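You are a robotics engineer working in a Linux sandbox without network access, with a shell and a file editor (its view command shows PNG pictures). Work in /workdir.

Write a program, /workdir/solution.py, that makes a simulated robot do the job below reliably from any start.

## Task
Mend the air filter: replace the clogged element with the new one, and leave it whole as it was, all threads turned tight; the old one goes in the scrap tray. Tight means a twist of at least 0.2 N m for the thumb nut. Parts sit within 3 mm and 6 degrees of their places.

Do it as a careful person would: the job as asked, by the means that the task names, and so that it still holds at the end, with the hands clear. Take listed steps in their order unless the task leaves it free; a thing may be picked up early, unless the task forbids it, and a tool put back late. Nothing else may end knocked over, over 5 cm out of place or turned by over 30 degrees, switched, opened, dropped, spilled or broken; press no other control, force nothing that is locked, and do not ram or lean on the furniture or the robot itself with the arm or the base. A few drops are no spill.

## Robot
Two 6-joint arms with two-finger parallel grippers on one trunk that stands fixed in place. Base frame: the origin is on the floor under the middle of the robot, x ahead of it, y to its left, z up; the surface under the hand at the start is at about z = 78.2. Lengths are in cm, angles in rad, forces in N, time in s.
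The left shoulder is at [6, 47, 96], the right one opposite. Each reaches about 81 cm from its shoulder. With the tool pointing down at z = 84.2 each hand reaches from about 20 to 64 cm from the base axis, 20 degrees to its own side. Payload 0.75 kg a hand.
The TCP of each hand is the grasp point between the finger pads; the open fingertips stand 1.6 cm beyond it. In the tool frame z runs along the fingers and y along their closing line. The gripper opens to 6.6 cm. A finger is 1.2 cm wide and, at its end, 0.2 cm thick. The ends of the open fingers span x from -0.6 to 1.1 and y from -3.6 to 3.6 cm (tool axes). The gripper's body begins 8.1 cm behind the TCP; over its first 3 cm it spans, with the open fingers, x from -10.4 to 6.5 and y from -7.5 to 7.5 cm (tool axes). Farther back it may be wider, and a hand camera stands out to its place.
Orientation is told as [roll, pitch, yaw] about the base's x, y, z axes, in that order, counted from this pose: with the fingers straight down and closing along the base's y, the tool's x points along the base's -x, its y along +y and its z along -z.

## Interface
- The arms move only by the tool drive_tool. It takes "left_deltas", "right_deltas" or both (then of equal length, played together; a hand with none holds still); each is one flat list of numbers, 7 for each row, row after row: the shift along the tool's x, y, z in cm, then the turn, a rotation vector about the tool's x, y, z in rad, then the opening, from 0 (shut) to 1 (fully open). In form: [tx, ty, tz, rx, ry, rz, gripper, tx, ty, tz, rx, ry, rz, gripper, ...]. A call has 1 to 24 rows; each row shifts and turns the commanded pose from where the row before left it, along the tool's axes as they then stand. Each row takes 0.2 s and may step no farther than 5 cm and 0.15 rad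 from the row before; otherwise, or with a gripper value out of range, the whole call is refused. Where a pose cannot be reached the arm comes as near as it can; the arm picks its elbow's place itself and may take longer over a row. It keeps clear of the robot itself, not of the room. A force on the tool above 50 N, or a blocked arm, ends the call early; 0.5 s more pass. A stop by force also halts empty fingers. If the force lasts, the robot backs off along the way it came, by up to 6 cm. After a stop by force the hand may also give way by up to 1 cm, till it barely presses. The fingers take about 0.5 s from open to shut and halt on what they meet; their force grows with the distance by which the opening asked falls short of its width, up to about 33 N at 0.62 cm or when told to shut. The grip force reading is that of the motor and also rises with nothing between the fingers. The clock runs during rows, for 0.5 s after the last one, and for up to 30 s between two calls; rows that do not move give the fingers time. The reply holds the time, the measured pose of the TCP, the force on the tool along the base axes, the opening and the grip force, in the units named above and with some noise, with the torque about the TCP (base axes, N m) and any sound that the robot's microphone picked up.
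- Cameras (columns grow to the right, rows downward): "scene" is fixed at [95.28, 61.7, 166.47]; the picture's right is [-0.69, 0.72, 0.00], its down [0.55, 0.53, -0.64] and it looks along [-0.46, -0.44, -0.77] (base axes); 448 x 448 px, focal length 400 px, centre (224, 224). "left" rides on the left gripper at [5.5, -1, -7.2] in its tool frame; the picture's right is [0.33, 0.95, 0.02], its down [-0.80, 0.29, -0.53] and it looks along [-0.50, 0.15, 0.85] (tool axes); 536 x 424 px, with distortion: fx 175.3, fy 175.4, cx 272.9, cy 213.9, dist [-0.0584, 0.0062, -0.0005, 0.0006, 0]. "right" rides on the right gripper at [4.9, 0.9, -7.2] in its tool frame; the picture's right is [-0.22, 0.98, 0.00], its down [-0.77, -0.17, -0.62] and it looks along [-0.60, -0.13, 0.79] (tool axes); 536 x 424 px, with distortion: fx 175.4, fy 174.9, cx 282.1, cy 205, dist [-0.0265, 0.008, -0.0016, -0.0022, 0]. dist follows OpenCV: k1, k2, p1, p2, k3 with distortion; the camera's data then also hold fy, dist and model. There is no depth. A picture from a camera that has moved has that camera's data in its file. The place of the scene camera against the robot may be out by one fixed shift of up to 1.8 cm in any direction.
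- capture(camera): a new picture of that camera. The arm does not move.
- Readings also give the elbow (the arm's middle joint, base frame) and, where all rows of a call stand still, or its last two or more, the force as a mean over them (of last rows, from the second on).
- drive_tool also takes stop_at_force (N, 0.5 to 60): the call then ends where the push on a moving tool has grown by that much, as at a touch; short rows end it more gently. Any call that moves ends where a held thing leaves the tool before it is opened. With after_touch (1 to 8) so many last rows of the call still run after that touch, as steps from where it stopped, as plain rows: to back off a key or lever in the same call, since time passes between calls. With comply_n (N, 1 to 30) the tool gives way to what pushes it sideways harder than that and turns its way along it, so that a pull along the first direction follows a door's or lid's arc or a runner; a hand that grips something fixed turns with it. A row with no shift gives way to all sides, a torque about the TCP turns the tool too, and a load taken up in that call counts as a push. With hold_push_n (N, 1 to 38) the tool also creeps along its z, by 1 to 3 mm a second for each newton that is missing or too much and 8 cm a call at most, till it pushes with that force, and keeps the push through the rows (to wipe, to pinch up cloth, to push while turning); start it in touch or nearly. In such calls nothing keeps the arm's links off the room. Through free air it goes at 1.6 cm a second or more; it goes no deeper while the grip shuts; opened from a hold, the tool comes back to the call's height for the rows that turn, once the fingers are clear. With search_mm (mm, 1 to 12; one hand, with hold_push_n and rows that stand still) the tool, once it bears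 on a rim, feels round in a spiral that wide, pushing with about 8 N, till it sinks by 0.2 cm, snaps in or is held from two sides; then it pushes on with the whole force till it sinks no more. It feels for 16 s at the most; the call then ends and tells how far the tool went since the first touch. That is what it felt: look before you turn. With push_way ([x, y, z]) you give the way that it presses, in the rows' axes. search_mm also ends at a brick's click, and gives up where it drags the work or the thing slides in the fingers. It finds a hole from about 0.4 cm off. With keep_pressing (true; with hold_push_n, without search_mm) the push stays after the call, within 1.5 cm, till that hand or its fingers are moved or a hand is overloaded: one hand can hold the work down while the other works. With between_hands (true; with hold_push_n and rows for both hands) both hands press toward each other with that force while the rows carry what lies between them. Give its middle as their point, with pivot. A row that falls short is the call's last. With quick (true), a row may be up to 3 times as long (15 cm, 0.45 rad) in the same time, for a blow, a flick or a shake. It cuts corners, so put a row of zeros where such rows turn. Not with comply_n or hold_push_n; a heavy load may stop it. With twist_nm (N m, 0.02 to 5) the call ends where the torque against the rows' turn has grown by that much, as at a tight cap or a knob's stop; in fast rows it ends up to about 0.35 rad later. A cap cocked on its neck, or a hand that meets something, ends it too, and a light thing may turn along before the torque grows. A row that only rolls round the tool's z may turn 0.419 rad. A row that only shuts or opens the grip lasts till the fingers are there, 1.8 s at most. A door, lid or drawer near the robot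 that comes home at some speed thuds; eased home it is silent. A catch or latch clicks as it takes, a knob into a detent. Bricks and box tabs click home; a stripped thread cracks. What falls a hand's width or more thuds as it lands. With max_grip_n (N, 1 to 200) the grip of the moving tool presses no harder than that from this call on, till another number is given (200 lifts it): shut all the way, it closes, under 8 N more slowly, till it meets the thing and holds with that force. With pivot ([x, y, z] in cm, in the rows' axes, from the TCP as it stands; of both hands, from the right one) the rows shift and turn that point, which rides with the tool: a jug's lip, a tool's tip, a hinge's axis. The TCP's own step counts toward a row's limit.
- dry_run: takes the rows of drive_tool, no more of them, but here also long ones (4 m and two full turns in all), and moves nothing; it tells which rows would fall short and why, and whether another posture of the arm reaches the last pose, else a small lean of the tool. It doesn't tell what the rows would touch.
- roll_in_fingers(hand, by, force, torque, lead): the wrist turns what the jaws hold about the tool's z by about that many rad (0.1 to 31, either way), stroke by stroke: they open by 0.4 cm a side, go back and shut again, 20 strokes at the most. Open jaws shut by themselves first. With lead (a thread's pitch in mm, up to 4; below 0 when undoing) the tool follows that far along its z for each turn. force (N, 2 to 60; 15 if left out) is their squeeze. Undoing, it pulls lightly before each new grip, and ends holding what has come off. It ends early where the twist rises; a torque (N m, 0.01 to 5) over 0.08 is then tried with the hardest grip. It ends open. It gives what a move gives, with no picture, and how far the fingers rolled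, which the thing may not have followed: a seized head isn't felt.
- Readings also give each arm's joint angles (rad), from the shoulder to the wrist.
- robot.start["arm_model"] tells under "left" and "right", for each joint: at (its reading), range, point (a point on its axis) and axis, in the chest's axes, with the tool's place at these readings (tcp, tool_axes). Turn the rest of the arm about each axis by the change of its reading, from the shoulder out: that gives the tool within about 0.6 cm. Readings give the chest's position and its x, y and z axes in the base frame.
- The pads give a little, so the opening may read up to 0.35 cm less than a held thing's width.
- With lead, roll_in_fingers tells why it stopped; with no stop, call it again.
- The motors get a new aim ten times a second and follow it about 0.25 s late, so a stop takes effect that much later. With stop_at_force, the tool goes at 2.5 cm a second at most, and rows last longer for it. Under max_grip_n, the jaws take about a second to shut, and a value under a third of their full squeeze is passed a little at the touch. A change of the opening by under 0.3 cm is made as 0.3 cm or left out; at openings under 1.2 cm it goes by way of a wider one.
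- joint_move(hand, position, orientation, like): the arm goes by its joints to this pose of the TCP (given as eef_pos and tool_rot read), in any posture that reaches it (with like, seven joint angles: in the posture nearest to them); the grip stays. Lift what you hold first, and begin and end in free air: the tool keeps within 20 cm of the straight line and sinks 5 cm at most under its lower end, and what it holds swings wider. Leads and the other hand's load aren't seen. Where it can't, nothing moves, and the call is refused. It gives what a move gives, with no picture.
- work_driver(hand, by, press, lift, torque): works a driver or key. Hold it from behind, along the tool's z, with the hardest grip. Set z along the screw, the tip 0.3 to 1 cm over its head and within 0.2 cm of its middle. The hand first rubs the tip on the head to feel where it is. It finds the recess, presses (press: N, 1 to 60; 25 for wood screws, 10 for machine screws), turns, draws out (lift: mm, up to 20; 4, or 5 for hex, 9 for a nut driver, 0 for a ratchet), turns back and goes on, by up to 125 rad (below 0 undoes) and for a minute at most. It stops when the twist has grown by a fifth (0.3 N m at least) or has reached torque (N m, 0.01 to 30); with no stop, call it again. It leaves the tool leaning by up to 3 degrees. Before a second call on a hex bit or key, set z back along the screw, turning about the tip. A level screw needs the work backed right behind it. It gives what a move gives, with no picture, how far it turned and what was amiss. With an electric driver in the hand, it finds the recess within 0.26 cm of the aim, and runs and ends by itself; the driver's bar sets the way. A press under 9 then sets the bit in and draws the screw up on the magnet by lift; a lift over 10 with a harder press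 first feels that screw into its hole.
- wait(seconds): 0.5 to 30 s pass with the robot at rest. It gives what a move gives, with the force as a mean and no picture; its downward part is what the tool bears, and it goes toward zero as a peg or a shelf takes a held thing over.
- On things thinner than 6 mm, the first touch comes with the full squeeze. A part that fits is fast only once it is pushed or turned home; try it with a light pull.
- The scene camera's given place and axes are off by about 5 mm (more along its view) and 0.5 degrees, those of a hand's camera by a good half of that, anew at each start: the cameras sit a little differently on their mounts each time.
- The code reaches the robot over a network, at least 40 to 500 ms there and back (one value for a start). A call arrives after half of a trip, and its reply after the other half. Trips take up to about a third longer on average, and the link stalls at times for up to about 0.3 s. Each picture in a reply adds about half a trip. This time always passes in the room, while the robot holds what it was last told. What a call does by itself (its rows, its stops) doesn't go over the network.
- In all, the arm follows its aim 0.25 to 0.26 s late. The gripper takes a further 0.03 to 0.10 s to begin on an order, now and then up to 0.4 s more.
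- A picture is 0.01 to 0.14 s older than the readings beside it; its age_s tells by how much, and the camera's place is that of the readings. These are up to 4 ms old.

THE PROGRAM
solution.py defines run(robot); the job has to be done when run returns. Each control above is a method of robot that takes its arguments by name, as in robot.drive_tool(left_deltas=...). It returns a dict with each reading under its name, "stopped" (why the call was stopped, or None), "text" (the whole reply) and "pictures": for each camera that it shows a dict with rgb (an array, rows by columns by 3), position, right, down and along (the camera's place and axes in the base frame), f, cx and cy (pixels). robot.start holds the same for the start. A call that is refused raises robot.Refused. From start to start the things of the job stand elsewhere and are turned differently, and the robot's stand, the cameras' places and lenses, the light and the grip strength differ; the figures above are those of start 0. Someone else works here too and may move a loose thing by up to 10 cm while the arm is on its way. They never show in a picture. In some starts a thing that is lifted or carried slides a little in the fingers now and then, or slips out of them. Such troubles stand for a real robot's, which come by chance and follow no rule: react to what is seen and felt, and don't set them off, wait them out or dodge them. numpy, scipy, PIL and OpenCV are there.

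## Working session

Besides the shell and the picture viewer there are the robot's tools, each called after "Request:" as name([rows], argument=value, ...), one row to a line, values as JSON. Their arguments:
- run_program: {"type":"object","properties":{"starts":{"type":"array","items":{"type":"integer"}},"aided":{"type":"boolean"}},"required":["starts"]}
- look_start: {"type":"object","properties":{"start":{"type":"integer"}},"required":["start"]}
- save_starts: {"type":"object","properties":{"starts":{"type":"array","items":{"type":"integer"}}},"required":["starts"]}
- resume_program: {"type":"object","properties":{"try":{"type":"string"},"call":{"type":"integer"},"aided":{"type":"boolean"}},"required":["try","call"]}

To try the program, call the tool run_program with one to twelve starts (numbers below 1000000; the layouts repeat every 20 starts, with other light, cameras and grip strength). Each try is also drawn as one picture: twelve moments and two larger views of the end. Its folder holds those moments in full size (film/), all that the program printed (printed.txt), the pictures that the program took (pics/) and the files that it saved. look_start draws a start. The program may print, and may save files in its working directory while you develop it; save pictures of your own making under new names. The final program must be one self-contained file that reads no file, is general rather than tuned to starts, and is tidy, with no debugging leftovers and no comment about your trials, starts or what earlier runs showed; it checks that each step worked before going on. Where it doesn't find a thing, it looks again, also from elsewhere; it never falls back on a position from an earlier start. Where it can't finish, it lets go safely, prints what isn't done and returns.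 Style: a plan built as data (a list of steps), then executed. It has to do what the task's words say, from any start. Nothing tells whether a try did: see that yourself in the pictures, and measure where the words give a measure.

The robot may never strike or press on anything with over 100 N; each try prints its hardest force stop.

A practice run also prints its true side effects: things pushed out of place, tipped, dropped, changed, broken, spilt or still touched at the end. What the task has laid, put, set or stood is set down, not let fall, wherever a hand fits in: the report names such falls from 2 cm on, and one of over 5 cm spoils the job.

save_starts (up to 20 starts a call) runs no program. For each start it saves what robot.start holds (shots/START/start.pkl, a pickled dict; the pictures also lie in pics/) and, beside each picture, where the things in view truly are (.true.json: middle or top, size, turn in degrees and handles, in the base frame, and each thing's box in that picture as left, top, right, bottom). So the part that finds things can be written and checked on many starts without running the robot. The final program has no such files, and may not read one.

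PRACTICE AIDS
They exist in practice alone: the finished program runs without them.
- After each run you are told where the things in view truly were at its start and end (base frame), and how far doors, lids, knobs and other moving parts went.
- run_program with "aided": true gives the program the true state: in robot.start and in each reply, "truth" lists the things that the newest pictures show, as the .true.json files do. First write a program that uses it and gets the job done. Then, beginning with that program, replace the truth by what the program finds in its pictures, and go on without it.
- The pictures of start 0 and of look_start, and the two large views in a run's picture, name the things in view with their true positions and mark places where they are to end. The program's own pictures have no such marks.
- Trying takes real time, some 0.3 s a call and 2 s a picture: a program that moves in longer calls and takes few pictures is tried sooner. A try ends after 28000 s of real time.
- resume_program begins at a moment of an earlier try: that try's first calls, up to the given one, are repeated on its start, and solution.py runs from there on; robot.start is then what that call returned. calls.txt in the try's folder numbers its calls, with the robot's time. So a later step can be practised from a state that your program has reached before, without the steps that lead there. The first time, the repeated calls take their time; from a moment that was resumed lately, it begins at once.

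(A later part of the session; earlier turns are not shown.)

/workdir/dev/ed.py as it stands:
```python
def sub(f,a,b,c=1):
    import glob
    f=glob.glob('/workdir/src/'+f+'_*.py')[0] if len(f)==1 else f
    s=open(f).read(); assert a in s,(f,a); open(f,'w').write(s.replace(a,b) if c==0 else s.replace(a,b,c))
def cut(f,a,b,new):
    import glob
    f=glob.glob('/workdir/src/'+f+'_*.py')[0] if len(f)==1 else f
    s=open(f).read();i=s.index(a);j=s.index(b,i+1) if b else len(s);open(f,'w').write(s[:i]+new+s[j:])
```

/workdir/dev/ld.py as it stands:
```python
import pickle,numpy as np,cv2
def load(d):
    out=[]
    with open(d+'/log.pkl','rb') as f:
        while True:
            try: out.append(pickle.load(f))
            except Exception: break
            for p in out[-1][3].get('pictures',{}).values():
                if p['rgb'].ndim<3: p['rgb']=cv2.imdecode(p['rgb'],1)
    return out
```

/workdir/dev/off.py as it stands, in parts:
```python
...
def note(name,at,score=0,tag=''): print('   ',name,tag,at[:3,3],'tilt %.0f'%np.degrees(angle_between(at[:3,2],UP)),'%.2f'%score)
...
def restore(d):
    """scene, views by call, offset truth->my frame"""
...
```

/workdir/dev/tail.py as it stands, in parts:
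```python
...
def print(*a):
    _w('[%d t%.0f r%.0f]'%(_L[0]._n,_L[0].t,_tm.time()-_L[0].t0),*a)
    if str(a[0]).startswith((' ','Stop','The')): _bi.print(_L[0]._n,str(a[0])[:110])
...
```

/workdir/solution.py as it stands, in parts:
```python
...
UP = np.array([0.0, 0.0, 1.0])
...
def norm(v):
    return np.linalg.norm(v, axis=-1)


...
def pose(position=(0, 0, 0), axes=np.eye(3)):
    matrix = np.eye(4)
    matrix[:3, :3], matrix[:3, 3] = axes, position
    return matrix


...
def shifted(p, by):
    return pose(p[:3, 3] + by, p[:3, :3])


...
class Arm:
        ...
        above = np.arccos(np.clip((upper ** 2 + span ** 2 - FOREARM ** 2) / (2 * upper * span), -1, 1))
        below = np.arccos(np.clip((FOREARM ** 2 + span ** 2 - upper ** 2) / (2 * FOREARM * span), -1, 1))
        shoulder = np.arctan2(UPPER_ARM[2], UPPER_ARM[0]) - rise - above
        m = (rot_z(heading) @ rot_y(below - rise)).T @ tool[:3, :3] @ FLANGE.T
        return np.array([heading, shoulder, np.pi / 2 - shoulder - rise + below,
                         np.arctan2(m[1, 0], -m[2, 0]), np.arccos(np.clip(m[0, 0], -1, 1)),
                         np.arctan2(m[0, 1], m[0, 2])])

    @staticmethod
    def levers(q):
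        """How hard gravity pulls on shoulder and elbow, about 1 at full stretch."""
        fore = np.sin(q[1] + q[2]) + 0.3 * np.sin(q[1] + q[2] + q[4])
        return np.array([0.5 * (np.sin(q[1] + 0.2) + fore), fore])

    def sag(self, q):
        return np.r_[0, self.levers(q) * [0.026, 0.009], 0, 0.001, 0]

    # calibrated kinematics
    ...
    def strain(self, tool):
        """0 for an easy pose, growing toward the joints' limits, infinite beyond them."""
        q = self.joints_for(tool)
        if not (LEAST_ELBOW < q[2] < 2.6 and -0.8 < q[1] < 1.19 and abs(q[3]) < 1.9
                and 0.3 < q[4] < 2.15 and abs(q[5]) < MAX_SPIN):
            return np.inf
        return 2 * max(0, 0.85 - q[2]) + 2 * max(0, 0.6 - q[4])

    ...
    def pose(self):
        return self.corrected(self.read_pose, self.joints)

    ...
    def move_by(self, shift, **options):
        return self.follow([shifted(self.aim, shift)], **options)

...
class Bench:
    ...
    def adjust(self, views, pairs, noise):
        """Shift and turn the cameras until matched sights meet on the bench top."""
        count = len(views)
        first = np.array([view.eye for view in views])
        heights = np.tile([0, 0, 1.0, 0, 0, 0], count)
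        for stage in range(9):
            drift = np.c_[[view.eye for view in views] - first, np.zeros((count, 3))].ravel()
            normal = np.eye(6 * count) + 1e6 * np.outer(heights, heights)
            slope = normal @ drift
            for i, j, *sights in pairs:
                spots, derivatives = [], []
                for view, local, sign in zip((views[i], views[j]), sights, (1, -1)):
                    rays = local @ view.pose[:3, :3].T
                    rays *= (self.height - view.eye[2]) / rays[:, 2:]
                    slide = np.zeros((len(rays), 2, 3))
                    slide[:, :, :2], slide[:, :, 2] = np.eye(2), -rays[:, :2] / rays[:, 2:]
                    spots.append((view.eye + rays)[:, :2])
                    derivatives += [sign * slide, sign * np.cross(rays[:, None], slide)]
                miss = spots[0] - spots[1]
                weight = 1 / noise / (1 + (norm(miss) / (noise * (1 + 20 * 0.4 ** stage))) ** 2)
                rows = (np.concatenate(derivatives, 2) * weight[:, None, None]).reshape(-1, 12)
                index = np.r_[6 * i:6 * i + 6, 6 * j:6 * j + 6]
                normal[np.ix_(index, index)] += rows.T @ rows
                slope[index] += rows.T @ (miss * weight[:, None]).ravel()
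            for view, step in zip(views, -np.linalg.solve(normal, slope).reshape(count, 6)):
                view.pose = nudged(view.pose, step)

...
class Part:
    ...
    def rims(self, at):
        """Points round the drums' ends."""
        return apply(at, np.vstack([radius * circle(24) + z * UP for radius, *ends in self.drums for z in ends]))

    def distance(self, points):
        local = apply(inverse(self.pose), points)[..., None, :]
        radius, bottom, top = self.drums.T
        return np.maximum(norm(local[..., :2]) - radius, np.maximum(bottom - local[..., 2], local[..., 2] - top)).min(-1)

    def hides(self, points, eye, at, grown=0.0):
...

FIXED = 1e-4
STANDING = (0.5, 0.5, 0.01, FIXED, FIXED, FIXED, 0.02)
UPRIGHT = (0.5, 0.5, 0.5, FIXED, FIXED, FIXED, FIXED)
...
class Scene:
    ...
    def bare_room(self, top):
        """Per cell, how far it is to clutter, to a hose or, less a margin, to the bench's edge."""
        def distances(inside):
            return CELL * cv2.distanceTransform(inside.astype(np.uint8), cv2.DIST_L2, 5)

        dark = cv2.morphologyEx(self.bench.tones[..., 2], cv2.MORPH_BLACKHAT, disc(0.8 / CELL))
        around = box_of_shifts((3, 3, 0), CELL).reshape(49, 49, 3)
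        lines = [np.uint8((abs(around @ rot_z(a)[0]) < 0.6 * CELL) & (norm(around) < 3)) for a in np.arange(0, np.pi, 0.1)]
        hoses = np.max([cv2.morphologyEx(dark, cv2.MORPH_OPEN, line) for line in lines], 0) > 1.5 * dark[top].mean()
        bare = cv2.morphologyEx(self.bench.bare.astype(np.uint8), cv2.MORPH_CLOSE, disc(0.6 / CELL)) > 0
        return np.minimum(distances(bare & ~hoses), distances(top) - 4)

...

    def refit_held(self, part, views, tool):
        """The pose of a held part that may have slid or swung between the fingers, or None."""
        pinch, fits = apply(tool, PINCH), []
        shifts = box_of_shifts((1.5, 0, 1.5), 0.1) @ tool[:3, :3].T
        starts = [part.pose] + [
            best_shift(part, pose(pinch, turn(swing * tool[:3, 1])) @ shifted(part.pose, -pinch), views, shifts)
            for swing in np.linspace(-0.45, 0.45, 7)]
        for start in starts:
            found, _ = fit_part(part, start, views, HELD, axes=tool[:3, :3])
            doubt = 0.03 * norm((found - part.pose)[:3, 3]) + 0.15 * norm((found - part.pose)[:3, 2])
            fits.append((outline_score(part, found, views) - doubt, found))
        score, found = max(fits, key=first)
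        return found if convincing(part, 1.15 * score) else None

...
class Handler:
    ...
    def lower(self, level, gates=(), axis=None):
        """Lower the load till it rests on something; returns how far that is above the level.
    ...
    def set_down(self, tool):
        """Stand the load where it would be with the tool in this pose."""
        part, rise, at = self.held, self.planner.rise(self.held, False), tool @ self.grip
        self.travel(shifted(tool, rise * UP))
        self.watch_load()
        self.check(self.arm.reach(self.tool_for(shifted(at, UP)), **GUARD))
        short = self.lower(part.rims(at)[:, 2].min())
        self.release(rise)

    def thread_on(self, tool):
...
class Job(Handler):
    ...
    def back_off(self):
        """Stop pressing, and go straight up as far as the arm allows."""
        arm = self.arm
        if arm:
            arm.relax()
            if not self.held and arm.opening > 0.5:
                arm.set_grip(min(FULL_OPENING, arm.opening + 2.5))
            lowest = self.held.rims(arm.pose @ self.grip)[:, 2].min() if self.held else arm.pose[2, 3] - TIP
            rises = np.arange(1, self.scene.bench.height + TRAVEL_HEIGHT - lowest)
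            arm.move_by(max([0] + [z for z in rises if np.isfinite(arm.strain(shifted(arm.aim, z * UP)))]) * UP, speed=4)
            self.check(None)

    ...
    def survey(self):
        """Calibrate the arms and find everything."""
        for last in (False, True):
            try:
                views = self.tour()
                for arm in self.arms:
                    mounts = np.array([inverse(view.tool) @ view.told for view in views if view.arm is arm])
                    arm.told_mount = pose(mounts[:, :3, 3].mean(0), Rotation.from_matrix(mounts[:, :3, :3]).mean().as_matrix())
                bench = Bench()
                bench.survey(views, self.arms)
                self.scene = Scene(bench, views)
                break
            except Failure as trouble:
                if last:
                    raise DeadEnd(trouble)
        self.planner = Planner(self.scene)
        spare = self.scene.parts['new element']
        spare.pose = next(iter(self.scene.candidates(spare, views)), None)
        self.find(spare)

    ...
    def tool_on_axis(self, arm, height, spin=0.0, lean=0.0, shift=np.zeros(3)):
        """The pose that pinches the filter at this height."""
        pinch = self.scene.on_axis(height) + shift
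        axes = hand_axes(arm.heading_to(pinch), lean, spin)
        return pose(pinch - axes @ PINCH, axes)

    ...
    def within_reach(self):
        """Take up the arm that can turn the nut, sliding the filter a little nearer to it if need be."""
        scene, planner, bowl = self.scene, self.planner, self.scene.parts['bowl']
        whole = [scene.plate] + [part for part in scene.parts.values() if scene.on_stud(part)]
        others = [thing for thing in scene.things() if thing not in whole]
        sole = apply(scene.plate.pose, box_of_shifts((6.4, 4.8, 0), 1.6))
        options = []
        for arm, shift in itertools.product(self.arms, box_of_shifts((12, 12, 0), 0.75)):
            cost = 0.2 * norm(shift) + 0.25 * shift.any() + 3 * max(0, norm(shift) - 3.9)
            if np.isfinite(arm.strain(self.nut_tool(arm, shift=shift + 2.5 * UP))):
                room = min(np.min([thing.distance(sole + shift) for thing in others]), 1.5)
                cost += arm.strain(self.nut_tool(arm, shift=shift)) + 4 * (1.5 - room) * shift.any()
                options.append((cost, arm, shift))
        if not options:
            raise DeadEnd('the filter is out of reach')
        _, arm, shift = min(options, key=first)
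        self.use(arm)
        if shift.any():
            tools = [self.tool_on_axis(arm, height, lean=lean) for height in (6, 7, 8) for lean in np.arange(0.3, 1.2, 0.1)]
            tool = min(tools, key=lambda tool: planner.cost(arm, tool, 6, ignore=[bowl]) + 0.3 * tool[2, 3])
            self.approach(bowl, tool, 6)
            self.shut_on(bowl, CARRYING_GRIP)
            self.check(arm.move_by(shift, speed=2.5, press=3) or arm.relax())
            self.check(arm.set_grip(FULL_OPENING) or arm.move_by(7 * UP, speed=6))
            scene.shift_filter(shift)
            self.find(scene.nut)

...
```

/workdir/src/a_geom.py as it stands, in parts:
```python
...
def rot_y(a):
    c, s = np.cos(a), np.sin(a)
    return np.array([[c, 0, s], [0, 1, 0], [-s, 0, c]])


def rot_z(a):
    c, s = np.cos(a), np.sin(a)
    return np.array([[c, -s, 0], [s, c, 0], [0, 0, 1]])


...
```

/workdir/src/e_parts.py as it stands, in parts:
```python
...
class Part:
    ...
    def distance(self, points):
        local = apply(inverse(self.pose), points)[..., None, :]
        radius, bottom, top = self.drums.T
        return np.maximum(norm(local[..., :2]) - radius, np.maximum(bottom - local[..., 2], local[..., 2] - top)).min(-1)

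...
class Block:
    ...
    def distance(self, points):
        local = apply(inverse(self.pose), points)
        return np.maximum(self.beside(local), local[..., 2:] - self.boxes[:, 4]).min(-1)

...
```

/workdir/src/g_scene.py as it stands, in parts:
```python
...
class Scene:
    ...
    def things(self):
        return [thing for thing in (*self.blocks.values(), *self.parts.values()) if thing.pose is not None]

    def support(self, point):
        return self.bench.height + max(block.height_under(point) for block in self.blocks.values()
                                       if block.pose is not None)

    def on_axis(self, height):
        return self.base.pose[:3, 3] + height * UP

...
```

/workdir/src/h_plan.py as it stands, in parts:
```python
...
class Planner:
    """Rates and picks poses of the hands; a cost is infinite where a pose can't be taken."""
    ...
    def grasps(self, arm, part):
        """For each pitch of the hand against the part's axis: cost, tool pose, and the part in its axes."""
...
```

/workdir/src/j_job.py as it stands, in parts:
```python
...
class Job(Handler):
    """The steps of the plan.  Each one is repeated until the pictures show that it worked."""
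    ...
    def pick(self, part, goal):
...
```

```bash
cd /workdir && sed -n '708p;987p;1581p;1598p;1715p' solution.py && cd dev && cat > e_next.py <<'EOF'
from ed import *
sub('g',"FIXED = 1e-4\n","""# ---------------------------------------------------------------- the scene

# How far off a guess at a part's pose may be (see fit_part).
FIXED = 1e-4
""")
sub('i',"""        short = self.lower(part.rims(at)[:, 2].min())
        note('down', part.pose, short)  #DEV
""","""        self.lower(part.rims(at)[:, 2].min())
        note('down', part.pose, part.lowest - part.rims(at)[:, 2].min())  #DEV
""")
sub('g',"    def refit_held(self, part, views, tool):","    @staticmethod\n    def refit_held(part, views, tool):")
sub('d',"first = np.array([view.eye for view in views])","origins = np.array([view.eye for view in views])")
sub('d',"[view.eye for view in views] - first,","[view.eye for view in views] - origins,")
sub('e',"""        return np.maximum(norm(local[..., :2]) - radius, np.maximum(bottom - local[..., 2], local[..., 2] - top)).min(-1)
""","""        beyond = np.maximum(bottom - local[..., 2], local[..., 2] - top)
        return np.maximum(norm(local[..., :2]) - radius, beyond).min(-1)
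""")
sub('g',"""& (norm(around) < 3)) for a in np.arange(0, np.pi, 0.1)]""","""& (norm(around) < 3))
                 for a in np.arange(0, np.pi, 0.1)]""")
sub('j',"""            arm.move_by(max([0] + [z for z in rises if np.isfinite(arm.strain(shifted(arm.aim, z * UP)))]) * UP, speed=4)
""","""            rise = max([0] + [z for z in rises if np.isfinite(arm.strain(shifted(arm.aim, z * UP)))])
            arm.move_by(rise * UP, speed=4)
""")
sub('j',"""                    arm.told_mount = pose(mounts[:, :3, 3].mean(0), Rotation.from_matrix(mounts[:, :3, :3]).mean().as_matrix())
""","""                    axes = Rotation.from_matrix(mounts[:, :3, :3]).mean().as_matrix()
                    arm.told_mount = pose(mounts[:, :3, 3].mean(0), axes)
""")
sub('j',"""            tools = [self.tool_on_axis(arm, height, lean=lean) for height in (6, 7, 8) for lean in np.arange(0.3, 1.2, 0.1)]
""","""            tools = [self.tool_on_axis(arm, height, lean=lean)
                     for height in (6, 7, 8) for lean in np.arange(0.3, 1.2, 0.1)]
""")
EOF
python e_next.py && cd .. && python dev/final.py && python -c "import solution" && md5sum solution.py && cp solution.py dev/final_v1.py
```

```text
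        return np.maximum(norm(local[..., :2]) - radius, np.maximum(bottom - local[..., 2], local[..., 2] - top)).min(-1)
        lines = [np.uint8((abs(around @ rot_z(a)[0]) < 0.6 * CELL) & (norm(around) < 3)) for a in np.arange(0, np.pi, 0.1)]
            arm.move_by(max([0] + [z for z in rises if np.isfinite(arm.strain(shifted(arm.aim, z * UP)))]) * UP, speed=4)
                    arm.told_mount = pose(mounts[:, :3, 3].mean(0), Rotation.from_matrix(mounts[:, :3, :3]).mean().as_matrix())
            tools = [self.tool_on_axis(arm, height, lean=lean) for height in (6, 7, 8) for lean in np.arange(0.3, 1.2, 0.1)]
once ['run']
attrs never read set()
undefined {'trouble'}
1879 lines; long: []
[]
73d6e0cb9f7e3b88ff1e71c61397daa4  solution.py
```

Request:
run_program(starts=[100,101,102,103,104,105,106,107])

```text
start 100: the program ran to its end; ended at 1148 s after 650 calls; force stops 0; side effects: none; picture: runs/031_start100/film.png
truly, at the start (base frame, cm): air filter base middle [46.9, -10.9, 84.3], turned -80.0 degrees; new element middle [37.7, 13.9, 81.6], turned -164.0 degrees; element retainer middle [46.9, -10.9, 87.9], turned -80.0 degrees; filter bowl middle [46.9, -10.9, 85.6], turned -80.0 degrees; thumb nut middle [46.9, -10.9, 89.9], turned -80.0 degrees; clogged element middle [46.9, -10.9, 84.6], turned -80.0 degrees; scrap top [41.7, -28.2, 78.6], turned -126.0 degrees; spares board middle [35.7, 16.1, 78.7], turned -92.0 degrees; scrap tray middle [41.7, -28.2, 79.6], turned -126.0 degrees
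truly, at the end (base frame, cm): air filter base middle [46.9, -11.0, 84.3], turned -79.0 degrees; new element middle [46.9, -10.9, 84.6], turned -160.0 degrees; element retainer middle [46.9, -11.0, 87.9], turned -58.0 degrees; filter bowl middle [46.9, -11.0, 85.6], turned -50.0 degrees; thumb nut middle [46.9, -11.0, 89.9], turned 131.0 degrees; clogged element middle [41.9, -28.8, 81.1], turned 25.0 degrees; scrap top [41.7, -28.2, 78.6], turned -126.0 degrees; air filter leaflet middle [38.8, 49.0, 91.4], turned -94.0 degrees; scrap tray middle [41.7, -28.2, 79.6], turned -126.0 degrees; spares board middle [35.7, 16.1, 78.7], turned -92.0 degrees
truly, parts that move: airbrush needle stop turns from 0 (shut) to 360 (open) degrees: 0 at the start, 0 to 0 on the way, 0 at the end; airbrush air button slides from 0 (shut) to 2 (open) mm: -0 at the start, -0 to -0 on the way, -0 at the end; airbrush paint lever turns from 0 (shut) to 22 (open) degrees: -0 at the start, -0 to -0 on the way, -0 at the end
find the filter, the new element and the tray
unscrew the thumb nut
lay the thumb nut aside
lay the bowl aside
lay the retainer aside
put the clogged element in the scrap tray
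fit the new element
fit the retainer
fit the bowl
put the thumb nut on
tighten the thumb nut
  twisted with 0.40 N m
take the hands clear
The filter is mended.

start 101: the program ran to its end; ended at 834 s after 646 calls; force stops 0; side effects: none; picture: runs/031_start101/film.png
truly, at the start (base frame, cm): air filter base middle [39.5, -9.3, 84.4], turned -46.0 degrees; new element middle [46.9, 15.7, 81.8], turned -92.0 degrees; element retainer middle [39.5, -9.3, 87.9], turned -46.0 degrees; filter bowl middle [39.5, -9.3, 85.6], turned -46.0 degrees; thumb nut middle [39.5, -9.3, 89.9], turned -110.0 degrees; clogged element middle [39.5, -9.3, 84.6], turned -46.0 degrees; scrap top [41.0, -37.0, 78.8], turned -74.0 degrees; spares board middle [46.7, 12.9, 78.8], turned -145.0 degrees; scrap tray middle [41.0, -37.0, 80.0], turned -74.0 degrees; air hose middle [66.7, -2.3, 79.2]; used cotton swab middle [67.2, 6.5, 78.6], turned -93.0 degrees; airbrush needle stop middle [57.7, -41.8, 78.9], turned to 0.0 degrees (shut 0.0, open 360.0); air filter leaflet middle [46.9, 45.3, 92.6], turned -94.0 degrees; airbrush middle [56.3, -48.2, 79.2], turned -91.0 degrees
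truly, at the end (base frame, cm): air filter base middle [39.3, -9.5, 84.4], turned -50.0 degrees; new element middle [39.3, -9.6, 84.6], turned 164.0 degrees; element retainer middle [39.3, -9.5, 87.9], turned 95.0 degrees; filter bowl middle [39.3, -9.5, 85.6], turned -165.0 degrees; thumb nut middle [39.3, -9.5, 89.8], turned 72.0 degrees; clogged element middle [41.3, -37.2, 81.3], turned -123.0 degrees; scrap top [41.0, -37.0, 78.8], turned -74.0 degrees; air filter leaflet middle [46.9, 45.3, 92.6], turned -94.0 degrees; scrap tray middle [41.0, -37.0, 80.0], turned -74.0 degrees; airbrush needle stop middle [57.7, -41.8, 78.9], turned to 0.0 degrees (shut 0.0, open 360.0)
truly, parts that move: airbrush needle stop turns from 0 (shut) to 360 (open) degrees: 0 at the start, 0 to 0 on the way, 0 at the end; airbrush air button slides from 0 (shut) to 2 (open) mm: -0 at the start, -0 to -0 on the way, -0 at the end; airbrush paint lever turns from 0 (shut) to 22 (open) degrees: -0 at the start, -0 to -0 on the way, -0 at the end; paint mixer shaft turns from 0 (shut) to 360 (open) degrees: -0 at the start, -0 to -0 on the way, -0 at the end
find the filter, the new element and the tray
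unscrew the thumb nut
lay the thumb nut aside
lay the bowl aside
lay the retainer aside
put the clogged element in the scrap tray
fit the new element
fit the retainer
fit the bowl
put the thumb nut on
tighten the thumb nut
  twisted with 0.43 N m
take the hands clear
The filter is mended.

start 102: the program ran to its end; ended at 1143 s after 684 calls; force stops 0; side effects: none; picture: runs/031_start102/film.png
truly, at the start (base frame, cm): air filter base middle [42.3, 2.9, 83.7], turned -104.0 degrees; new element middle [41.7, 21.7, 81.0], turned -153.0 degrees; element retainer middle [42.3, 2.9, 87.3], turned -104.0 degrees; filter bowl middle [42.3, 2.9, 85.0], turned -104.0 degrees; thumb nut middle [42.3, 2.9, 89.4], turned -104.0 degrees; clogged element middle [42.3, 2.9, 84.0], turned -104.0 degrees; scrap top [44.9, -18.4, 77.9], turned -98.0 degrees; spares board middle [40.1, 19.7, 78.0], turned -89.0 degrees; scrap tray middle [44.9, -18.4, 79.0], turned -98.0 degrees; air filter leaflet middle [41.4, 50.5, 91.0], turned -81.0 degrees; used cotton swab middle [62.8, 17.1, 77.7], turned -84.0 degrees
truly, at the end (base frame, cm): air filter base middle [42.1, 3.2, 83.7], turned -106.0 degrees; new element middle [42.1, 3.2, 84.0], turned -2.0 degrees; element retainer middle [42.1, 3.2, 87.3], turned 135.0 degrees; filter bowl middle [42.1, 3.2, 85.0], turned -127.0 degrees; thumb nut middle [42.1, 3.2, 89.4], turned 159.0 degrees; clogged element middle [45.1, -18.2, 80.4], turned -109.0 degrees; scrap top [44.9, -18.4, 77.9], turned -98.0 degrees; air filter leaflet middle [41.4, 50.5, 91.0], turned -81.0 degrees; spares board middle [40.1, 19.7, 78.0], turned -89.0 degrees; scrap tray middle [44.9, -18.4, 79.0], turned -98.0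 degrees
truly, parts that move: airbrush needle stop turns from 0 (shut) to 360 (open) degrees: 0 at the start, 0 to 0 on the way, 0 at the end; airbrush air button slides from 0 (shut) to 2 (open) mm: -0 at the start, -0 to -0 on the way, -0 at the end
find the filter, the new element and the tray
unscrew the thumb nut
lay the thumb nut aside
lay the bowl aside
lay the retainer aside
put the clogged element in the scrap tray
fit the new element
fit the retainer
fit the bowl
put the thumb nut on
tighten the thumb nut
  twisted with 0.36 N m
take the hands clear
The filter is mended.

start 103: the program ran to its end; ended at 1193 s after 684 calls; force stops 0; side effects: none; picture: runs/031_start103/film.png
truly, at the start (base frame, cm): air filter base middle [37.9, 10.4, 84.7], turned -27.0 degrees; new element middle [39.0, 32.8, 82.0], turned 95.0 degrees; element retainer middle [37.9, 10.4, 88.2], turned -27.0 degrees; filter bowl middle [37.9, 10.4, 86.0], turned -27.0 degrees; thumb nut middle [37.9, 10.4, 90.2], turned -27.0 degrees; clogged element middle [37.9, 10.4, 84.9], turned -27.0 degrees; scrap top [41.9, -10.1, 79.1], turned -99.0 degrees; scrap tray middle [41.9, -10.1, 80.2], turned -99.0 degrees; spares board middle [35.5, 31.7, 79.1], turned -75.0 degrees
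truly, at the end (base frame, cm): air filter base middle [37.7, 10.8, 84.7], turned -32.0 degrees; new element middle [37.7, 10.8, 84.9], turned -132.0 degrees; element retainer middle [37.7, 10.9, 88.2], turned -20.0 degrees; filter bowl middle [37.7, 10.9, 86.0], turned 59.0 degrees; thumb nut middle [37.7, 10.8, 90.2], turned -31.0 degrees; clogged element middle [42.3, -9.7, 81.5], turned 75.0 degrees; scrap top [41.9, -10.1, 79.1], turned -99.0 degrees; spares board middle [35.5, 31.7, 79.1], turned -75.0 degrees; air filter leaflet middle [42.1, 65.3, 91.8], turned -78.0 degrees; scrap tray middle [41.9, -10.1, 80.2], turned -99.0 degrees
truly, parts that move: airbrush needle stop turns from 0 (shut) to 360 (open) degrees: 0 at the start, 0 to 0 on the way, 0 at the end; airbrush air button slides from 0 (shut) to 2 (open) mm: -0 at the start, -0 to -0 on the way, -0 at the end
find the filter, the new element and the tray
unscrew the thumb nut
lay the thumb nut aside
lay the bowl aside
lay the retainer aside
put the clogged element in the scrap tray
fit the new element
fit the retainer
  the retainer is not where it was
fit the bowl
put the thumb nut on
tighten the thumb nut
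  twisted with 0.39 N m
take the hands clear
The filter is mended.

start 104: the program ran to its end; ended at 1291 s after 911 calls; force stops 0; side effects: none; picture: runs/031_start104/film.png
truly, at the start (base frame, cm): air filter base middle [43.6, 1.5, 84.3], turned -127.0 degrees; new element middle [37.8, 23.5, 81.5], turned -38.0 degrees; element retainer middle [43.6, 1.5, 87.8], turned -127.0 degrees; filter bowl middle [43.6, 1.5, 85.6], turned -127.0 degrees; thumb nut middle [43.6, 1.5, 89.8], turned -127.0 degrees; clogged element middle [43.6, 1.5, 84.5], turned -127.0 degrees; scrap top [52.0, -17.4, 78.6], turned -101.0 degrees; scrap tray middle [52.0, -17.4, 79.7], turned -101.0 degrees; spares board middle [42.5, 23.9, 78.6], turned -43.0 degrees; used cotton swab middle [64.1, 21.2, 78.4], turned -79.0 degrees; airbrush needle stop middle [66.6, -28.0, 78.8], turned to 0.0 degrees (shut 0.0, open 360.0)
truly, at the end (base frame, cm): air filter base middle [40.7, 3.1, 84.3], turned -139.0 degrees; new element middle [40.7, 3.2, 84.5], turned -178.0 degrees; element retainer middle [40.7, 3.2, 87.8], turned -148.0 degrees; filter bowl middle [40.7, 3.1, 85.6], turned 144.0 degrees; thumb nut middle [40.7, 3.1, 89.8], turned 134.0 degrees; clogged element middle [52.1, -17.5, 81.1], turned -162.0 degrees; scrap top [52.0, -17.4, 78.6], turned -101.0 degrees; air filter leaflet middle [42.8, 56.3, 92.1], turned -81.0 degrees; spares board middle [42.5, 23.9, 78.6], turned -43.0 degrees
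truly, parts that move: airbrush needle stop turns from 0 (shut) to 360 (open) degrees: 0 at the start, 0 to 0 on the way, 0 at the end; airbrush air button slides from 0 (shut) to 2 (open) mm: -0 at the start, -0 to -0 on the way, -0 at the end
find the filter, the new element and the tray
unscrew the thumb nut
  the left arm stopped: it does not get to the height
  the fingers missed the thumb nut
  the left arm stopped: stopped in row 6 (left hand): the held thing left the tool; the commanded pose is now the measured one
lay the thumb nut aside
lay the bowl aside
lay the retainer aside
put the clogged element in the scrap tray
fit the new element
fit the retainer
fit the bowl
put the thumb nut on
tighten the thumb nut
  the left arm stopped: stopped in row 2 (left hand): the held thing left the tool; the commanded pose is now the measured one
  twisted with 0.37 N m
take the hands clear
The filter is mended.

start 105: the program ran to its end; ended at 843 s after 627 calls; force stops 0; side effects: none; picture: runs/031_start105/film.png
truly, at the start (base frame, cm): air filter base middle [34.3, 11.6, 84.6], turned -112.0 degrees; new element middle [42.0, 24.1, 81.9], turned 45.0 degrees; element retainer middle [34.3, 11.6, 88.1], turned -112.0 degrees; filter bowl middle [34.3, 11.6, 85.9], turned -112.0 degrees; thumb nut middle [34.3, 11.6, 90.2], turned -86.0 degrees; clogged element middle [34.3, 11.6, 84.8], turned -112.0 degrees; scrap top [41.4, -13.0, 79.0], turned -83.0 degrees; scrap tray middle [41.4, -13.0, 80.2], turned -83.0 degrees; spares board middle [39.6, 26.9, 79.1], turned -98.0 degrees; airbrush needle stop middle [56.0, -27.4, 79.2], turned to 0.0 degrees (shut 0.0, open 360.0)
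truly, at the end (base frame, cm): air filter base middle [34.2, 11.7, 84.6], turned -112.0 degrees; new element middle [34.2, 11.8, 84.8], turned 10.0 degrees; element retainer middle [34.2, 11.7, 88.1], turned -138.0 degrees; filter bowl middle [34.2, 11.7, 85.9], turned -40.0 degrees; thumb nut middle [34.2, 11.7, 90.1], turned -133.0 degrees; clogged element middle [41.5, -12.7, 81.5], turned -37.0 degrees; scrap top [41.4, -13.0, 79.0], turned -83.0 degrees; air filter leaflet middle [42.5, 57.6, 92.2], turned -102.0 degrees; spares board middle [39.6, 26.9, 79.1], turned -98.0 degrees; scrap tray middle [41.4, -13.0, 80.2], turned -83.0 degrees; airbrush middle [55.0, -33.8, 79.5], turned -87.0 degrees; airbrush needle stop middle [56.0, -27.4, 79.2], turned to 0.0 degrees (shut 0.0, open 360.0)
truly, parts that move: airbrush needle stop turns from 0 (shut) to 360 (open) degrees: 0 at the start, 0 to 0 on the way, 0 at the end; airbrush air button slides from 0 (shut) to 2 (open) mm: -0 at the start, -0 to -0 on the way, -0 at the end
find the filter, the new element and the tray
unscrew the thumb nut
lay the thumb nut aside
lay the bowl aside
lay the retainer aside
put the clogged element in the scrap tray
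fit the new element
fit the retainer
fit the bowl
put the thumb nut on
tighten the thumb nut
  twisted with 0.40 N m
take the hands clear
The filter is mended.

start 106: the program ran to its end; ended at 579 s after 465 calls; force stops 0; side effects: none; picture: runs/031_start106/film.png
truly, at the start (base frame, cm): air filter base middle [46.5, 6.6, 84.5], turned -63.0 degrees; new element middle [48.4, 24.0, 81.8], turned -82.0 degrees; element retainer middle [46.5, 6.6, 88.1], turned -63.0 degrees; filter bowl middle [46.5, 6.6, 85.8], turned -63.0 degrees; thumb nut middle [46.5, 6.6, 90.2], turned -63.0 degrees; clogged element middle [46.5, 6.6, 84.8], turned -63.0 degrees; scrap top [49.2, -16.4, 78.7], turned -77.0 degrees; scrap tray middle [49.2, -16.4, 79.7], turned -77.0 degrees; spares board middle [48.4, 22.9, 78.8], turned -86.0 degrees; air filter leaflet middle [41.3, 58.1, 92.4], turned -79.0 degrees; used cotton swab middle [67.9, 28.1, 78.5], turned -77.0 degrees
truly, at the end (base frame, cm): air filter base middle [46.3, 6.7, 84.5], turned -63.0 degrees; new element middle [48.4, 24.0, 81.8], turned -82.0 degrees; element retainer middle [46.3, 6.7, 88.1], turned -63.0 degrees; filter bowl middle [46.3, 6.6, 85.8], turned -95.0 degrees; thumb nut middle [56.6, -0.7, 79.8], turned -116.0 degrees; clogged element middle [46.3, 6.7, 84.8], turned -63.0 degrees; scrap top [49.2, -16.4, 78.7], turned -77.0 degrees; air filter leaflet middle [41.3, 58.1, 92.4], turned -79.0 degrees; spares board middle [48.4, 22.9, 78.8], turned -86.0 degrees; scrap tray middle [49.2, -16.4, 79.7], turned -77.0 degrees
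truly, parts that move: airbrush needle stop turns from 0 (shut) to 360 (open) degrees: 0 at the start, 0 to 0 on the way, 0 at the end; airbrush air button slides from 0 (shut) to 2 (open) mm: -0 at the start, -0 to -0 on the way, -0 at the end
find the filter, the new element and the tray
unscrew the thumb nut
  the left arm stopped: it does not get to the height
lay the thumb nut aside
  the thumb nut slipped out of the fingers
  no hand gets at the thumb nut
  no hand gets at the thumb nut
  no hand gets at the thumb nut
  no hand gets at the thumb nut
  no hand gets at the thumb nut
  no hand gets at the thumb nut
Stopped: too many tries with the thumb nut. Not done: lay the thumb nut aside; lay the bowl aside; lay the retainer aside; put the clogged element in the scrap tray; fit the new element; fit the retainer; fit the bowl; put the thumb nut on; tighten the thumb nut; take the hands clear

start 107: the program ran to its end; ended at 905 s after 668 calls; force stops 0; side effects: none; picture: runs/031_start107/film.png
truly, at the start (base frame, cm): air filter base middle [47.9, 5.2, 83.4], turned -78.0 degrees; new element middle [58.1, 25.4, 80.6], turned -155.0 degrees; element retainer middle [47.9, 5.2, 87.1], turned -78.0 degrees; filter bowl middle [47.9, 5.2, 84.8], turned -78.0 degrees; thumb nut middle [47.9, 5.2, 89.4], turned 27.0 degrees; clogged element middle [47.9, 5.2, 83.7], turned -78.0 degrees; scrap top [48.3, -22.5, 77.5], turned -100.0 degrees; scrap tray middle [48.3, -22.5, 78.6], turned -100.0 degrees; spares board middle [59.9, 27.2, 77.6], turned -103.0 degrees; airbrush needle stop middle [61.3, -29.8, 77.7], turned to 0.0 degrees (shut 0.0, open 360.0)
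truly, at the end (base frame, cm): air filter base middle [45.8, 6.8, 83.4], turned -87.0 degrees; new element middle [45.8, 6.8, 83.7], turned 151.0 degrees; element retainer middle [45.8, 6.8, 87.1], turned -124.0 degrees; filter bowl middle [45.8, 6.8, 84.8], turned -99.0 degrees; thumb nut middle [45.8, 6.8, 89.2], turned -38.0 degrees; clogged element middle [48.6, -22.3, 80.1], turned 21.0 degrees; scrap top [48.3, -22.5, 77.5], turned -100.0 degrees; scrap tray middle [48.3, -22.5, 78.6], turned -100.0 degrees
truly, parts that move: airbrush needle stop turns from 0 (shut) to 360 (open) degrees: 0 at the start, 0 to 0 on the way, 0 at the end; airbrush air button slides from 0 (shut) to 2 (open) mm: -0 at the start, -0 to -0 on the way, -0 at the end
find the filter, the new element and the tray
unscrew the thumb nut
lay the thumb nut aside
lay the bowl aside
lay the retainer aside
put the clogged element in the scrap tray
fit the new element
fit the retainer
fit the bowl
put the thumb nut on
tighten the thumb nut
  twisted with 0.43 N m
take the hands clear
The filter is mended.
```

View /workdir/runs/031_start106/film.png

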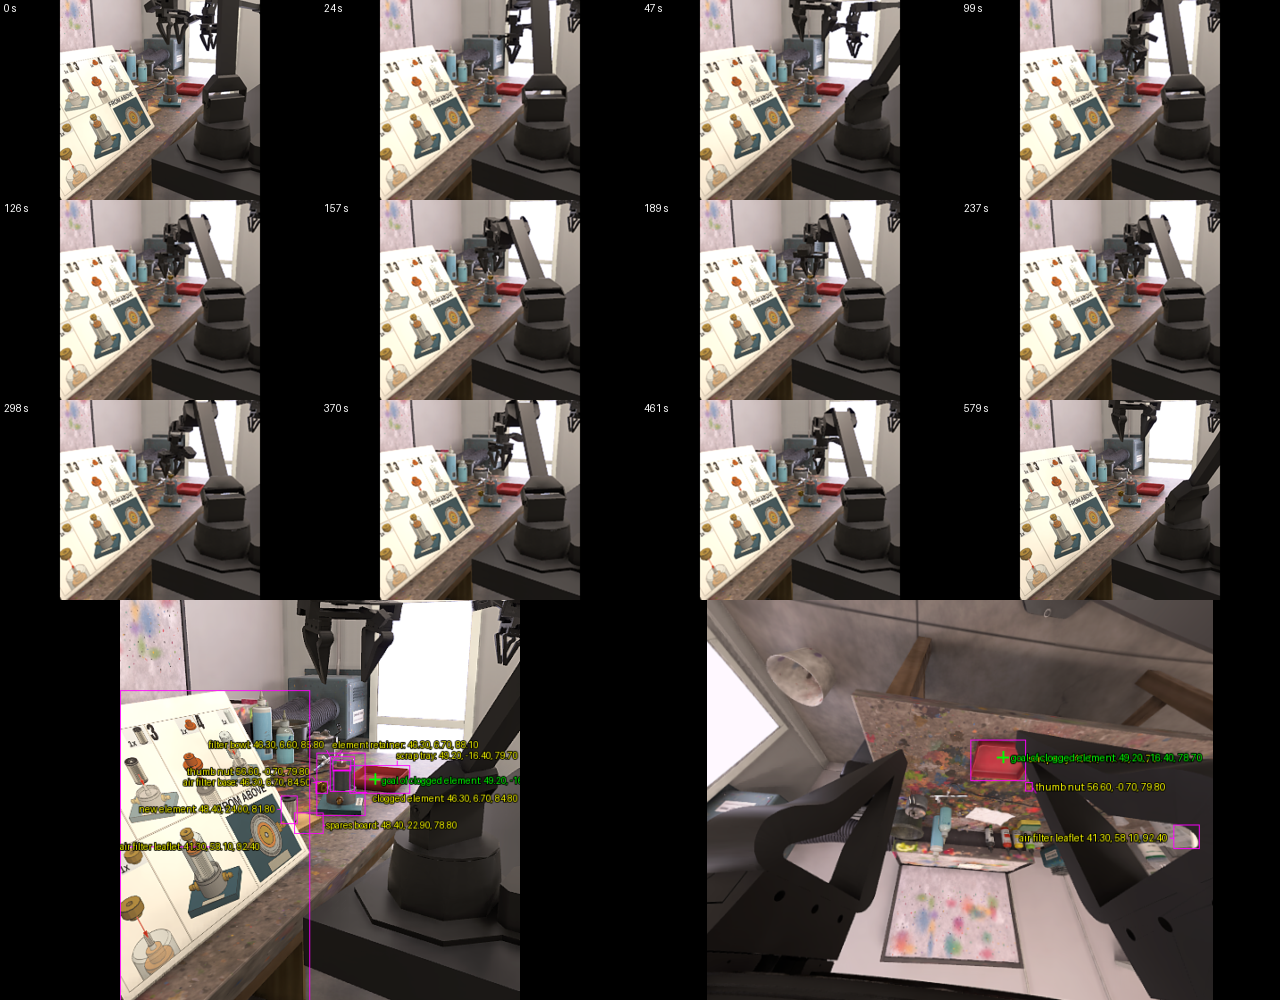

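```bash
cd /workdir/runs/031_start106 && ls && ls pics | wc -l && ls pics | tail -4 && head -5 calls.txt | cut -c1-200 && grep -n -i -E "left the tool|stopped|heard|thud" calls.txt | cut -c1-220 | head; cat /workdir/dev/off.py | head -40
```

```text
calls.txt
film
film.png
pics
printed.txt
solution.py
210
495_left.json
495_left.png
500_left.json
500_left.png
1 1.4 s joint_move
2 3.4 s joint_move
3 4.7 s joint_move
4 5.5 s drive_tool
5 5.5 s capture
import sys,glob,pickle,time,types
sys.path.insert(0,'/workdir/dev')
from ld import load
from PIL import Image
for f in sorted(glob.glob('/workdir/src/*.py')): exec(compile(open(f).read(),f,'exec'))
np.set_printoptions(precision=2,suppress=True,linewidth=200)
def replay(d):
    L=load(d);rb=types.SimpleNamespace(start=L[0][3]);arms={h:Arm(rb,h) for h in ('left','right')};views=[];T={}
    for n,name,kw,r in L:
        for t in r.get('truth') or []: T[t['name']]=t
        if 'left_eef_pos' in r:
            for a in arms.values(): a.reading=r
        if name=='capture' and kw['camera']!='scene':
            rb.capture=lambda camera:r;v=arms[kw['camera']].photo();v.call=n;v.truth=dict(T);views.append(v)
    for a in arms.values():
        ms=[inverse(v.tool)@v.told for v in views if v.arm is a][:9]
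        a.told_mount=pose(np.mean([m[:3,3] for m in ms],0),Rotation.from_matrix([m[:3,:3] for m in ms]).mean().as_matrix());a.robot=None;a.reading=None
    return list(arms.values()),views,T
def overlay(v,items,centre,half=45,z=4,gamma=.8):
    c=np.round(v.project(centre)).astype(int);M=np.array([[z,0,-(c[0]-half)*z+(z-1)/2],[0,z,-(c[1]-half)*z+(z-1)/2]],float);n=int(2*half*z)
    im=cv2.warpAffine((255*(v.rgb/255.)**gamma).astype(np.uint8),M,(n,n),flags=cv2.INTER_CUBIC)
    for k,(part,at) in enumerate(items):
        for u in part.edges(v,at)[1]:
            q=np.round(M@np.r_[u,1]).astype(int);im[max(0,q[1]):max(0,q[1]+2),max(0,q[0]):max(0,q[0]+2)]=[(0,255,0),(255,0,255),(0,255,255),(255,0,0)][k%4]
    return im
def sheet(ims,cols,out='/workdir/pics/a.png'):
    h=max(i.shape[0] for i in ims);w=max(i.shape[1] for i in ims);S=np.zeros((h*((len(ims)+cols-1)//cols),w*cols,3),np.uint8)
    for k,i in enumerate(ims): S[h*(k//cols):h*(k//cols)+i.shape[0],w*(k%cols):w*(k%cols)+i.shape[1]]=i
    Image.fromarray(S).save(out)

def note(name,at,score=0,tag=''): print('   ',name,tag,at[:3,3],'tilt %.0f'%np.degrees(angle_between(at[:3,2],UP)),'%.2f'%score)
TN={'thumb nut':'thumb nut','bowl':'filter bowl','retainer':'element retainer','clogged element':'clogged element','new element':'new element'}
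def restore(d):
    """scene, views by call, offset truth->my frame"""
    arms,views,T=replay(d);st=pickle.load(open(d+'/state.pkl','rb'));b=Bench();b.height=st['height'];b.tones=st['tones'].astype(np.float32);b.bare=st['bare']
    for a,k in zip(arms,st['arms']): a.__dict__.update(k)
    for v in views: v.arm.place_view(v)
    sc=Scene(b,views[:18]);t=views[17].truth.get('air filter base');off=None
    if t: off=sc.base.pose[:3,3]-np.r_[t['centre'][:2],t['foot_top_z'][0]]
    sc.final=st['poses'];sc.arms=arms
```

```bash
cd /workdir/runs/031_start106 && awk '{printf "%s:%s ", $1, substr($4,1,1)}' calls.txt | sed -E 's/ /\n/g' | sed -n '200,330p' | tr '\n' ' '; echo; ls pics | grep png | sed 's/_left.png/L/;s/_right.png/R/' | tr '\n' ' '; tail -5 /workdir/dev/off.py
```

```text
200:d 201:c 202:d 203:c 204:d 205:d 206:d 207:d 208:d 209:d 210:d 211:d 212:c 213:d 214:c 215:d 216:d 217:d 218:d 219:d 220:d 221:c 222:d 223:c 224:d 225:j 226:d 227:c 228:j 229:d 230:c 231:j 232:d 233:c 234:d 235:d 236:d 237:d 238:d 239:d 240:d 241:c 242:d 243:d 244:d 245:j 246:d 247:c 248:j 249:d 250:c 251:j 252:d 253:c 254:j 255:d 256:c 257:j 258:d 259:c 260:j 261:d 262:c 263:j 264:d 265:c 266:j 267:d 268:c 269:j 270:d 271:c 272:j 273:d 274:c 275:j 276:j 277:d 278:c 279:j 280:j 281:j 282:d 283:c 284:j 285:j 286:j 287:d 288:c 289:j 290:j 291:d 292:c 293:d 294:d 295:d 296:j 297:d 298:c 299:j 300:d 301:c 302:j 303:j 304:d 305:c 306:j 307:j 308:d 309:c 310:j 311:d 312:c 313:j 314:d 315:c 316:j 317:d 318:c 319:j 320:d 321:c 322:j 323:j 324:d 325:c 326:j 327:j 328:d 329:c 330:d 
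000L 000R 000_scene.png 006L 009L 012L 016L 019L 023L 026L 030L 033L 038R 041R 045R 048R 052R 055R 059R 062R 066R 072L 075L 080L 084L 088L 100L 103L 132L 135L 139L 142L 147L 161L 164L 177L 179L 194L 197L 216L 218L 228L 231L 240L 243L 250L 252L 257L 260L 263L 272L 278L 281L 284L 288L 291L 294L 297L 300L 303L 307L 312L 317L 322L 326L 333L 336L 340L 344L 347L 351L 354L 357L 362L 366L 372L 375L 379L 385L 391L 394L 398L 403L 410L 413L 417L 422L 428L 432L 436L 441L 444L 447L 450L 453L 458L 462L 466L 471L 476L 481L 488L 491L 495L 500L     if t: off=sc.base.pose[:3,3]-np.r_[t['centre'][:2],t['foot_top_z'][0]]
    sc.final=st['poses'];sc.arms=arms
    return sc,{v.call:v for v in views},off
def true_pose(sc,v,name,off):
    t=v.truth[TN[name]];return pose(np.array(t['centre'])+off-sc.parts[name].height/2*UP)
```

```bash
cd /workdir/runs/031_start106 && python - <<'EOF'
from PIL import Image
ns=[250,252,257,260,263,272,471,476]
S=Image.new('RGB',(4*300,2*260))
for k,n in enumerate(ns):
    S.paste(Image.open('pics/%03d_left.png'%n).crop((110,70,410,330)),(300*(k%4),260*(k//4)))
S.save('/workdir/pics/a.png')
EOF
```

```text
(no output)
```

View /workdir/pics/a.png

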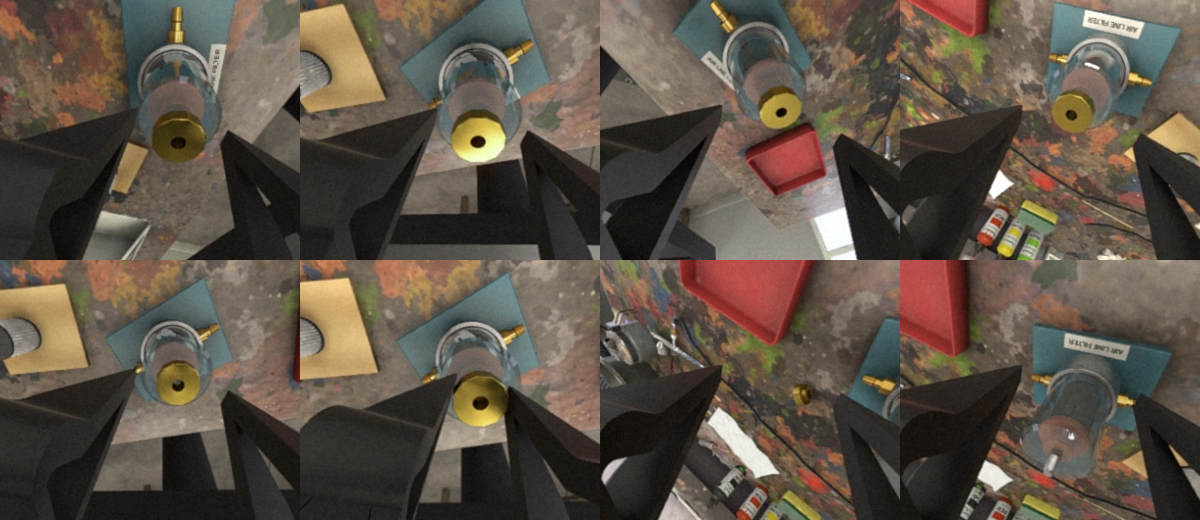

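```bash
cd /workdir && cat > dev/gs.py <<'EOF'
exec(open('/workdir/dev/off.py').read())
import os
note=lambda *a,**k:None
def scene_of(d):
    c='/workdir/dev/sc_%s.pkl'%d
    if not os.path.exists(c):
        sc,_,off=restore('/workdir/runs/'+d);sc.parts['new element'].pose=None;pickle.dump(sc,open(c,'wb'))
    return pickle.load(open(c,'rb'))
def job_of(sc):
    j=Job.__new__(Job);j.scene=sc;j.arms=sc.arms;j.arm=sc.arms[0];j.planner=Planner(sc);j.held=None
    j.use=lambda a:setattr(j,'arm',a);j.take=lambda p,t:None
    return j
def lay(sc,p,xy,heading,tilt):
    axes=rot_z(heading)@rot_y(tilt);at=pose(np.r_[xy,80]-axes[:,2]*p.height/2,axes)
    p.pose=shifted(at,(sc.support(np.r_[xy,80])-p.rims(at)[:,2].min())*UP)
    return all(t.distance(p.rims(p.pose)).min()>-0.05 for t in sc.things() if t is not p)
if __name__=='__main__':
    sc=scene_of('030_start46');j=job_of(sc);out=[]
    for h in range(0,360,20):
        lay(sc,sc.nut,[56.6,-0.7],np.radians(h),np.pi/2)
        g=[len(list(j.planner.grasps(a,sc.nut))) for a in j.arms]
        try: j.pick(sc.nut,'bench');r='ok'
        except Failure: r='NO'
        out.append('%d:%s%s'%(h,r,g))
    print(*out)
EOF
time python dev/gs.py; ls -d runs/028*
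```

```text
0:NO[0, 0] 20:NO[0, 0] 40:ok[0, 2] 60:ok[0, 1] 80:ok[0, 2] 100:NO[0, 0] 120:NO[0, 0] 140:NO[0, 0] 160:NO[0, 0] 180:NO[0, 0] 200:NO[0, 0] 220:ok[0, 2] 240:ok[0, 3] 260:ok[0, 2] 280:NO[0, 0] 300:NO[0, 0] 320:NO[0, 0] 340:NO[0, 0]
runs/028_start58
runs/028_start62
runs/028_start63
runs/028_start64
runs/028_start65
runs/028_start66
runs/028_start71
runs/028_start77
real	0m11.612s
user	0m15.675s
sys	0m0.479s
```

```bash
cd /workdir && cat > dev/gs2.py <<'EOF'
__name__='x';exec(open('/workdir/dev/gs.py').read())
rng=np.random.default_rng(1);import collections
T={'thumb nut':[0,0.72,np.pi/2,np.pi],'retainer':[0,2.2,np.pi/2,np.pi],'clogged element':[np.pi/2],'bowl':[np.pi/2]}
R=collections.defaultdict(collections.Counter);bad=[]
for d in ['030_start46','028_start58','028_start62','028_start63','028_start71','028_start77']:
    sc=scene_of(d);j=job_of(sc)
    for name,tilts in T.items():
        p=sc.parts[name];keep=p.pose
        for t in tilts:
            k=0
            while k<(8 if len(tilts)>1 else 16):
                a,r,h=rng.uniform(0,6.28),rng.uniform(5,17),rng.uniform(0,6.28);xy=sc.on_axis(0)[:2]+r*rot_z(a)[:2,0]
                if not lay(sc,p,xy,h,t): continue
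                k+=1
                res='ok' if any(next(j.planner.grasps(a,p),None) for a in j.arms) else 'rough' if hasattr(j.planner,'any_grasp') and any(np.isfinite(j.planner.any_grasp(a,p)[0]) for a in j.arms) else 'NO'
                R[name,round(t,1)][res]+=1
                if res=='NO': bad.append((d[-2:],name[:3],round(t,1),np.round(xy).astype(int).tolist(),int(r),int(np.degrees(h))))
        p.pose=keep
for k,v in R.items(): print(k,dict(v))
if len(sys.argv)>1: print(bad)
EOF
time python dev/gs2.py
```

```text
Traceback (most recent call last):
  File "/workdir/dev/gs2.py", line 6, in <module>
    sc=scene_of(d);j=job_of(sc)
  File "<string>", line 7, in scene_of
_pickle.PicklingError: Can't pickle <class 'x.Scene'>: import of module 'x' failed

real	0m12.129s
user	0m15.994s
sys	0m0.708s
```

```bash
cd /workdir && rm -f dev/sc_028* && sed -i "1s/.*/exec(open('\/workdir\/dev\/gs.py').read().split('if __name__')[0])/" dev/gs2.py && time python dev/gs2.py
```

```text
('thumb nut', 0) {'ok': 46, 'NO': 2}
('thumb nut', 0.7) {'NO': 17, 'ok': 31}
('thumb nut', 1.6) {'NO': 21, 'ok': 27}
('thumb nut', 3.1) {'ok': 45, 'NO': 3}
('retainer', 0) {'ok': 48}
('retainer', 2.2) {'ok': 41, 'NO': 7}
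('retainer', 1.6) {'ok': 40, 'NO': 8}
('retainer', 3.1) {'ok': 45, 'NO': 3}
('clogged element', 1.6) {'ok': 76, 'NO': 20}
('bowl', 1.6) {'NO': 22, 'ok': 74}
real	0m57.892s
user	1m17.134s
sys	0m1.331s
```

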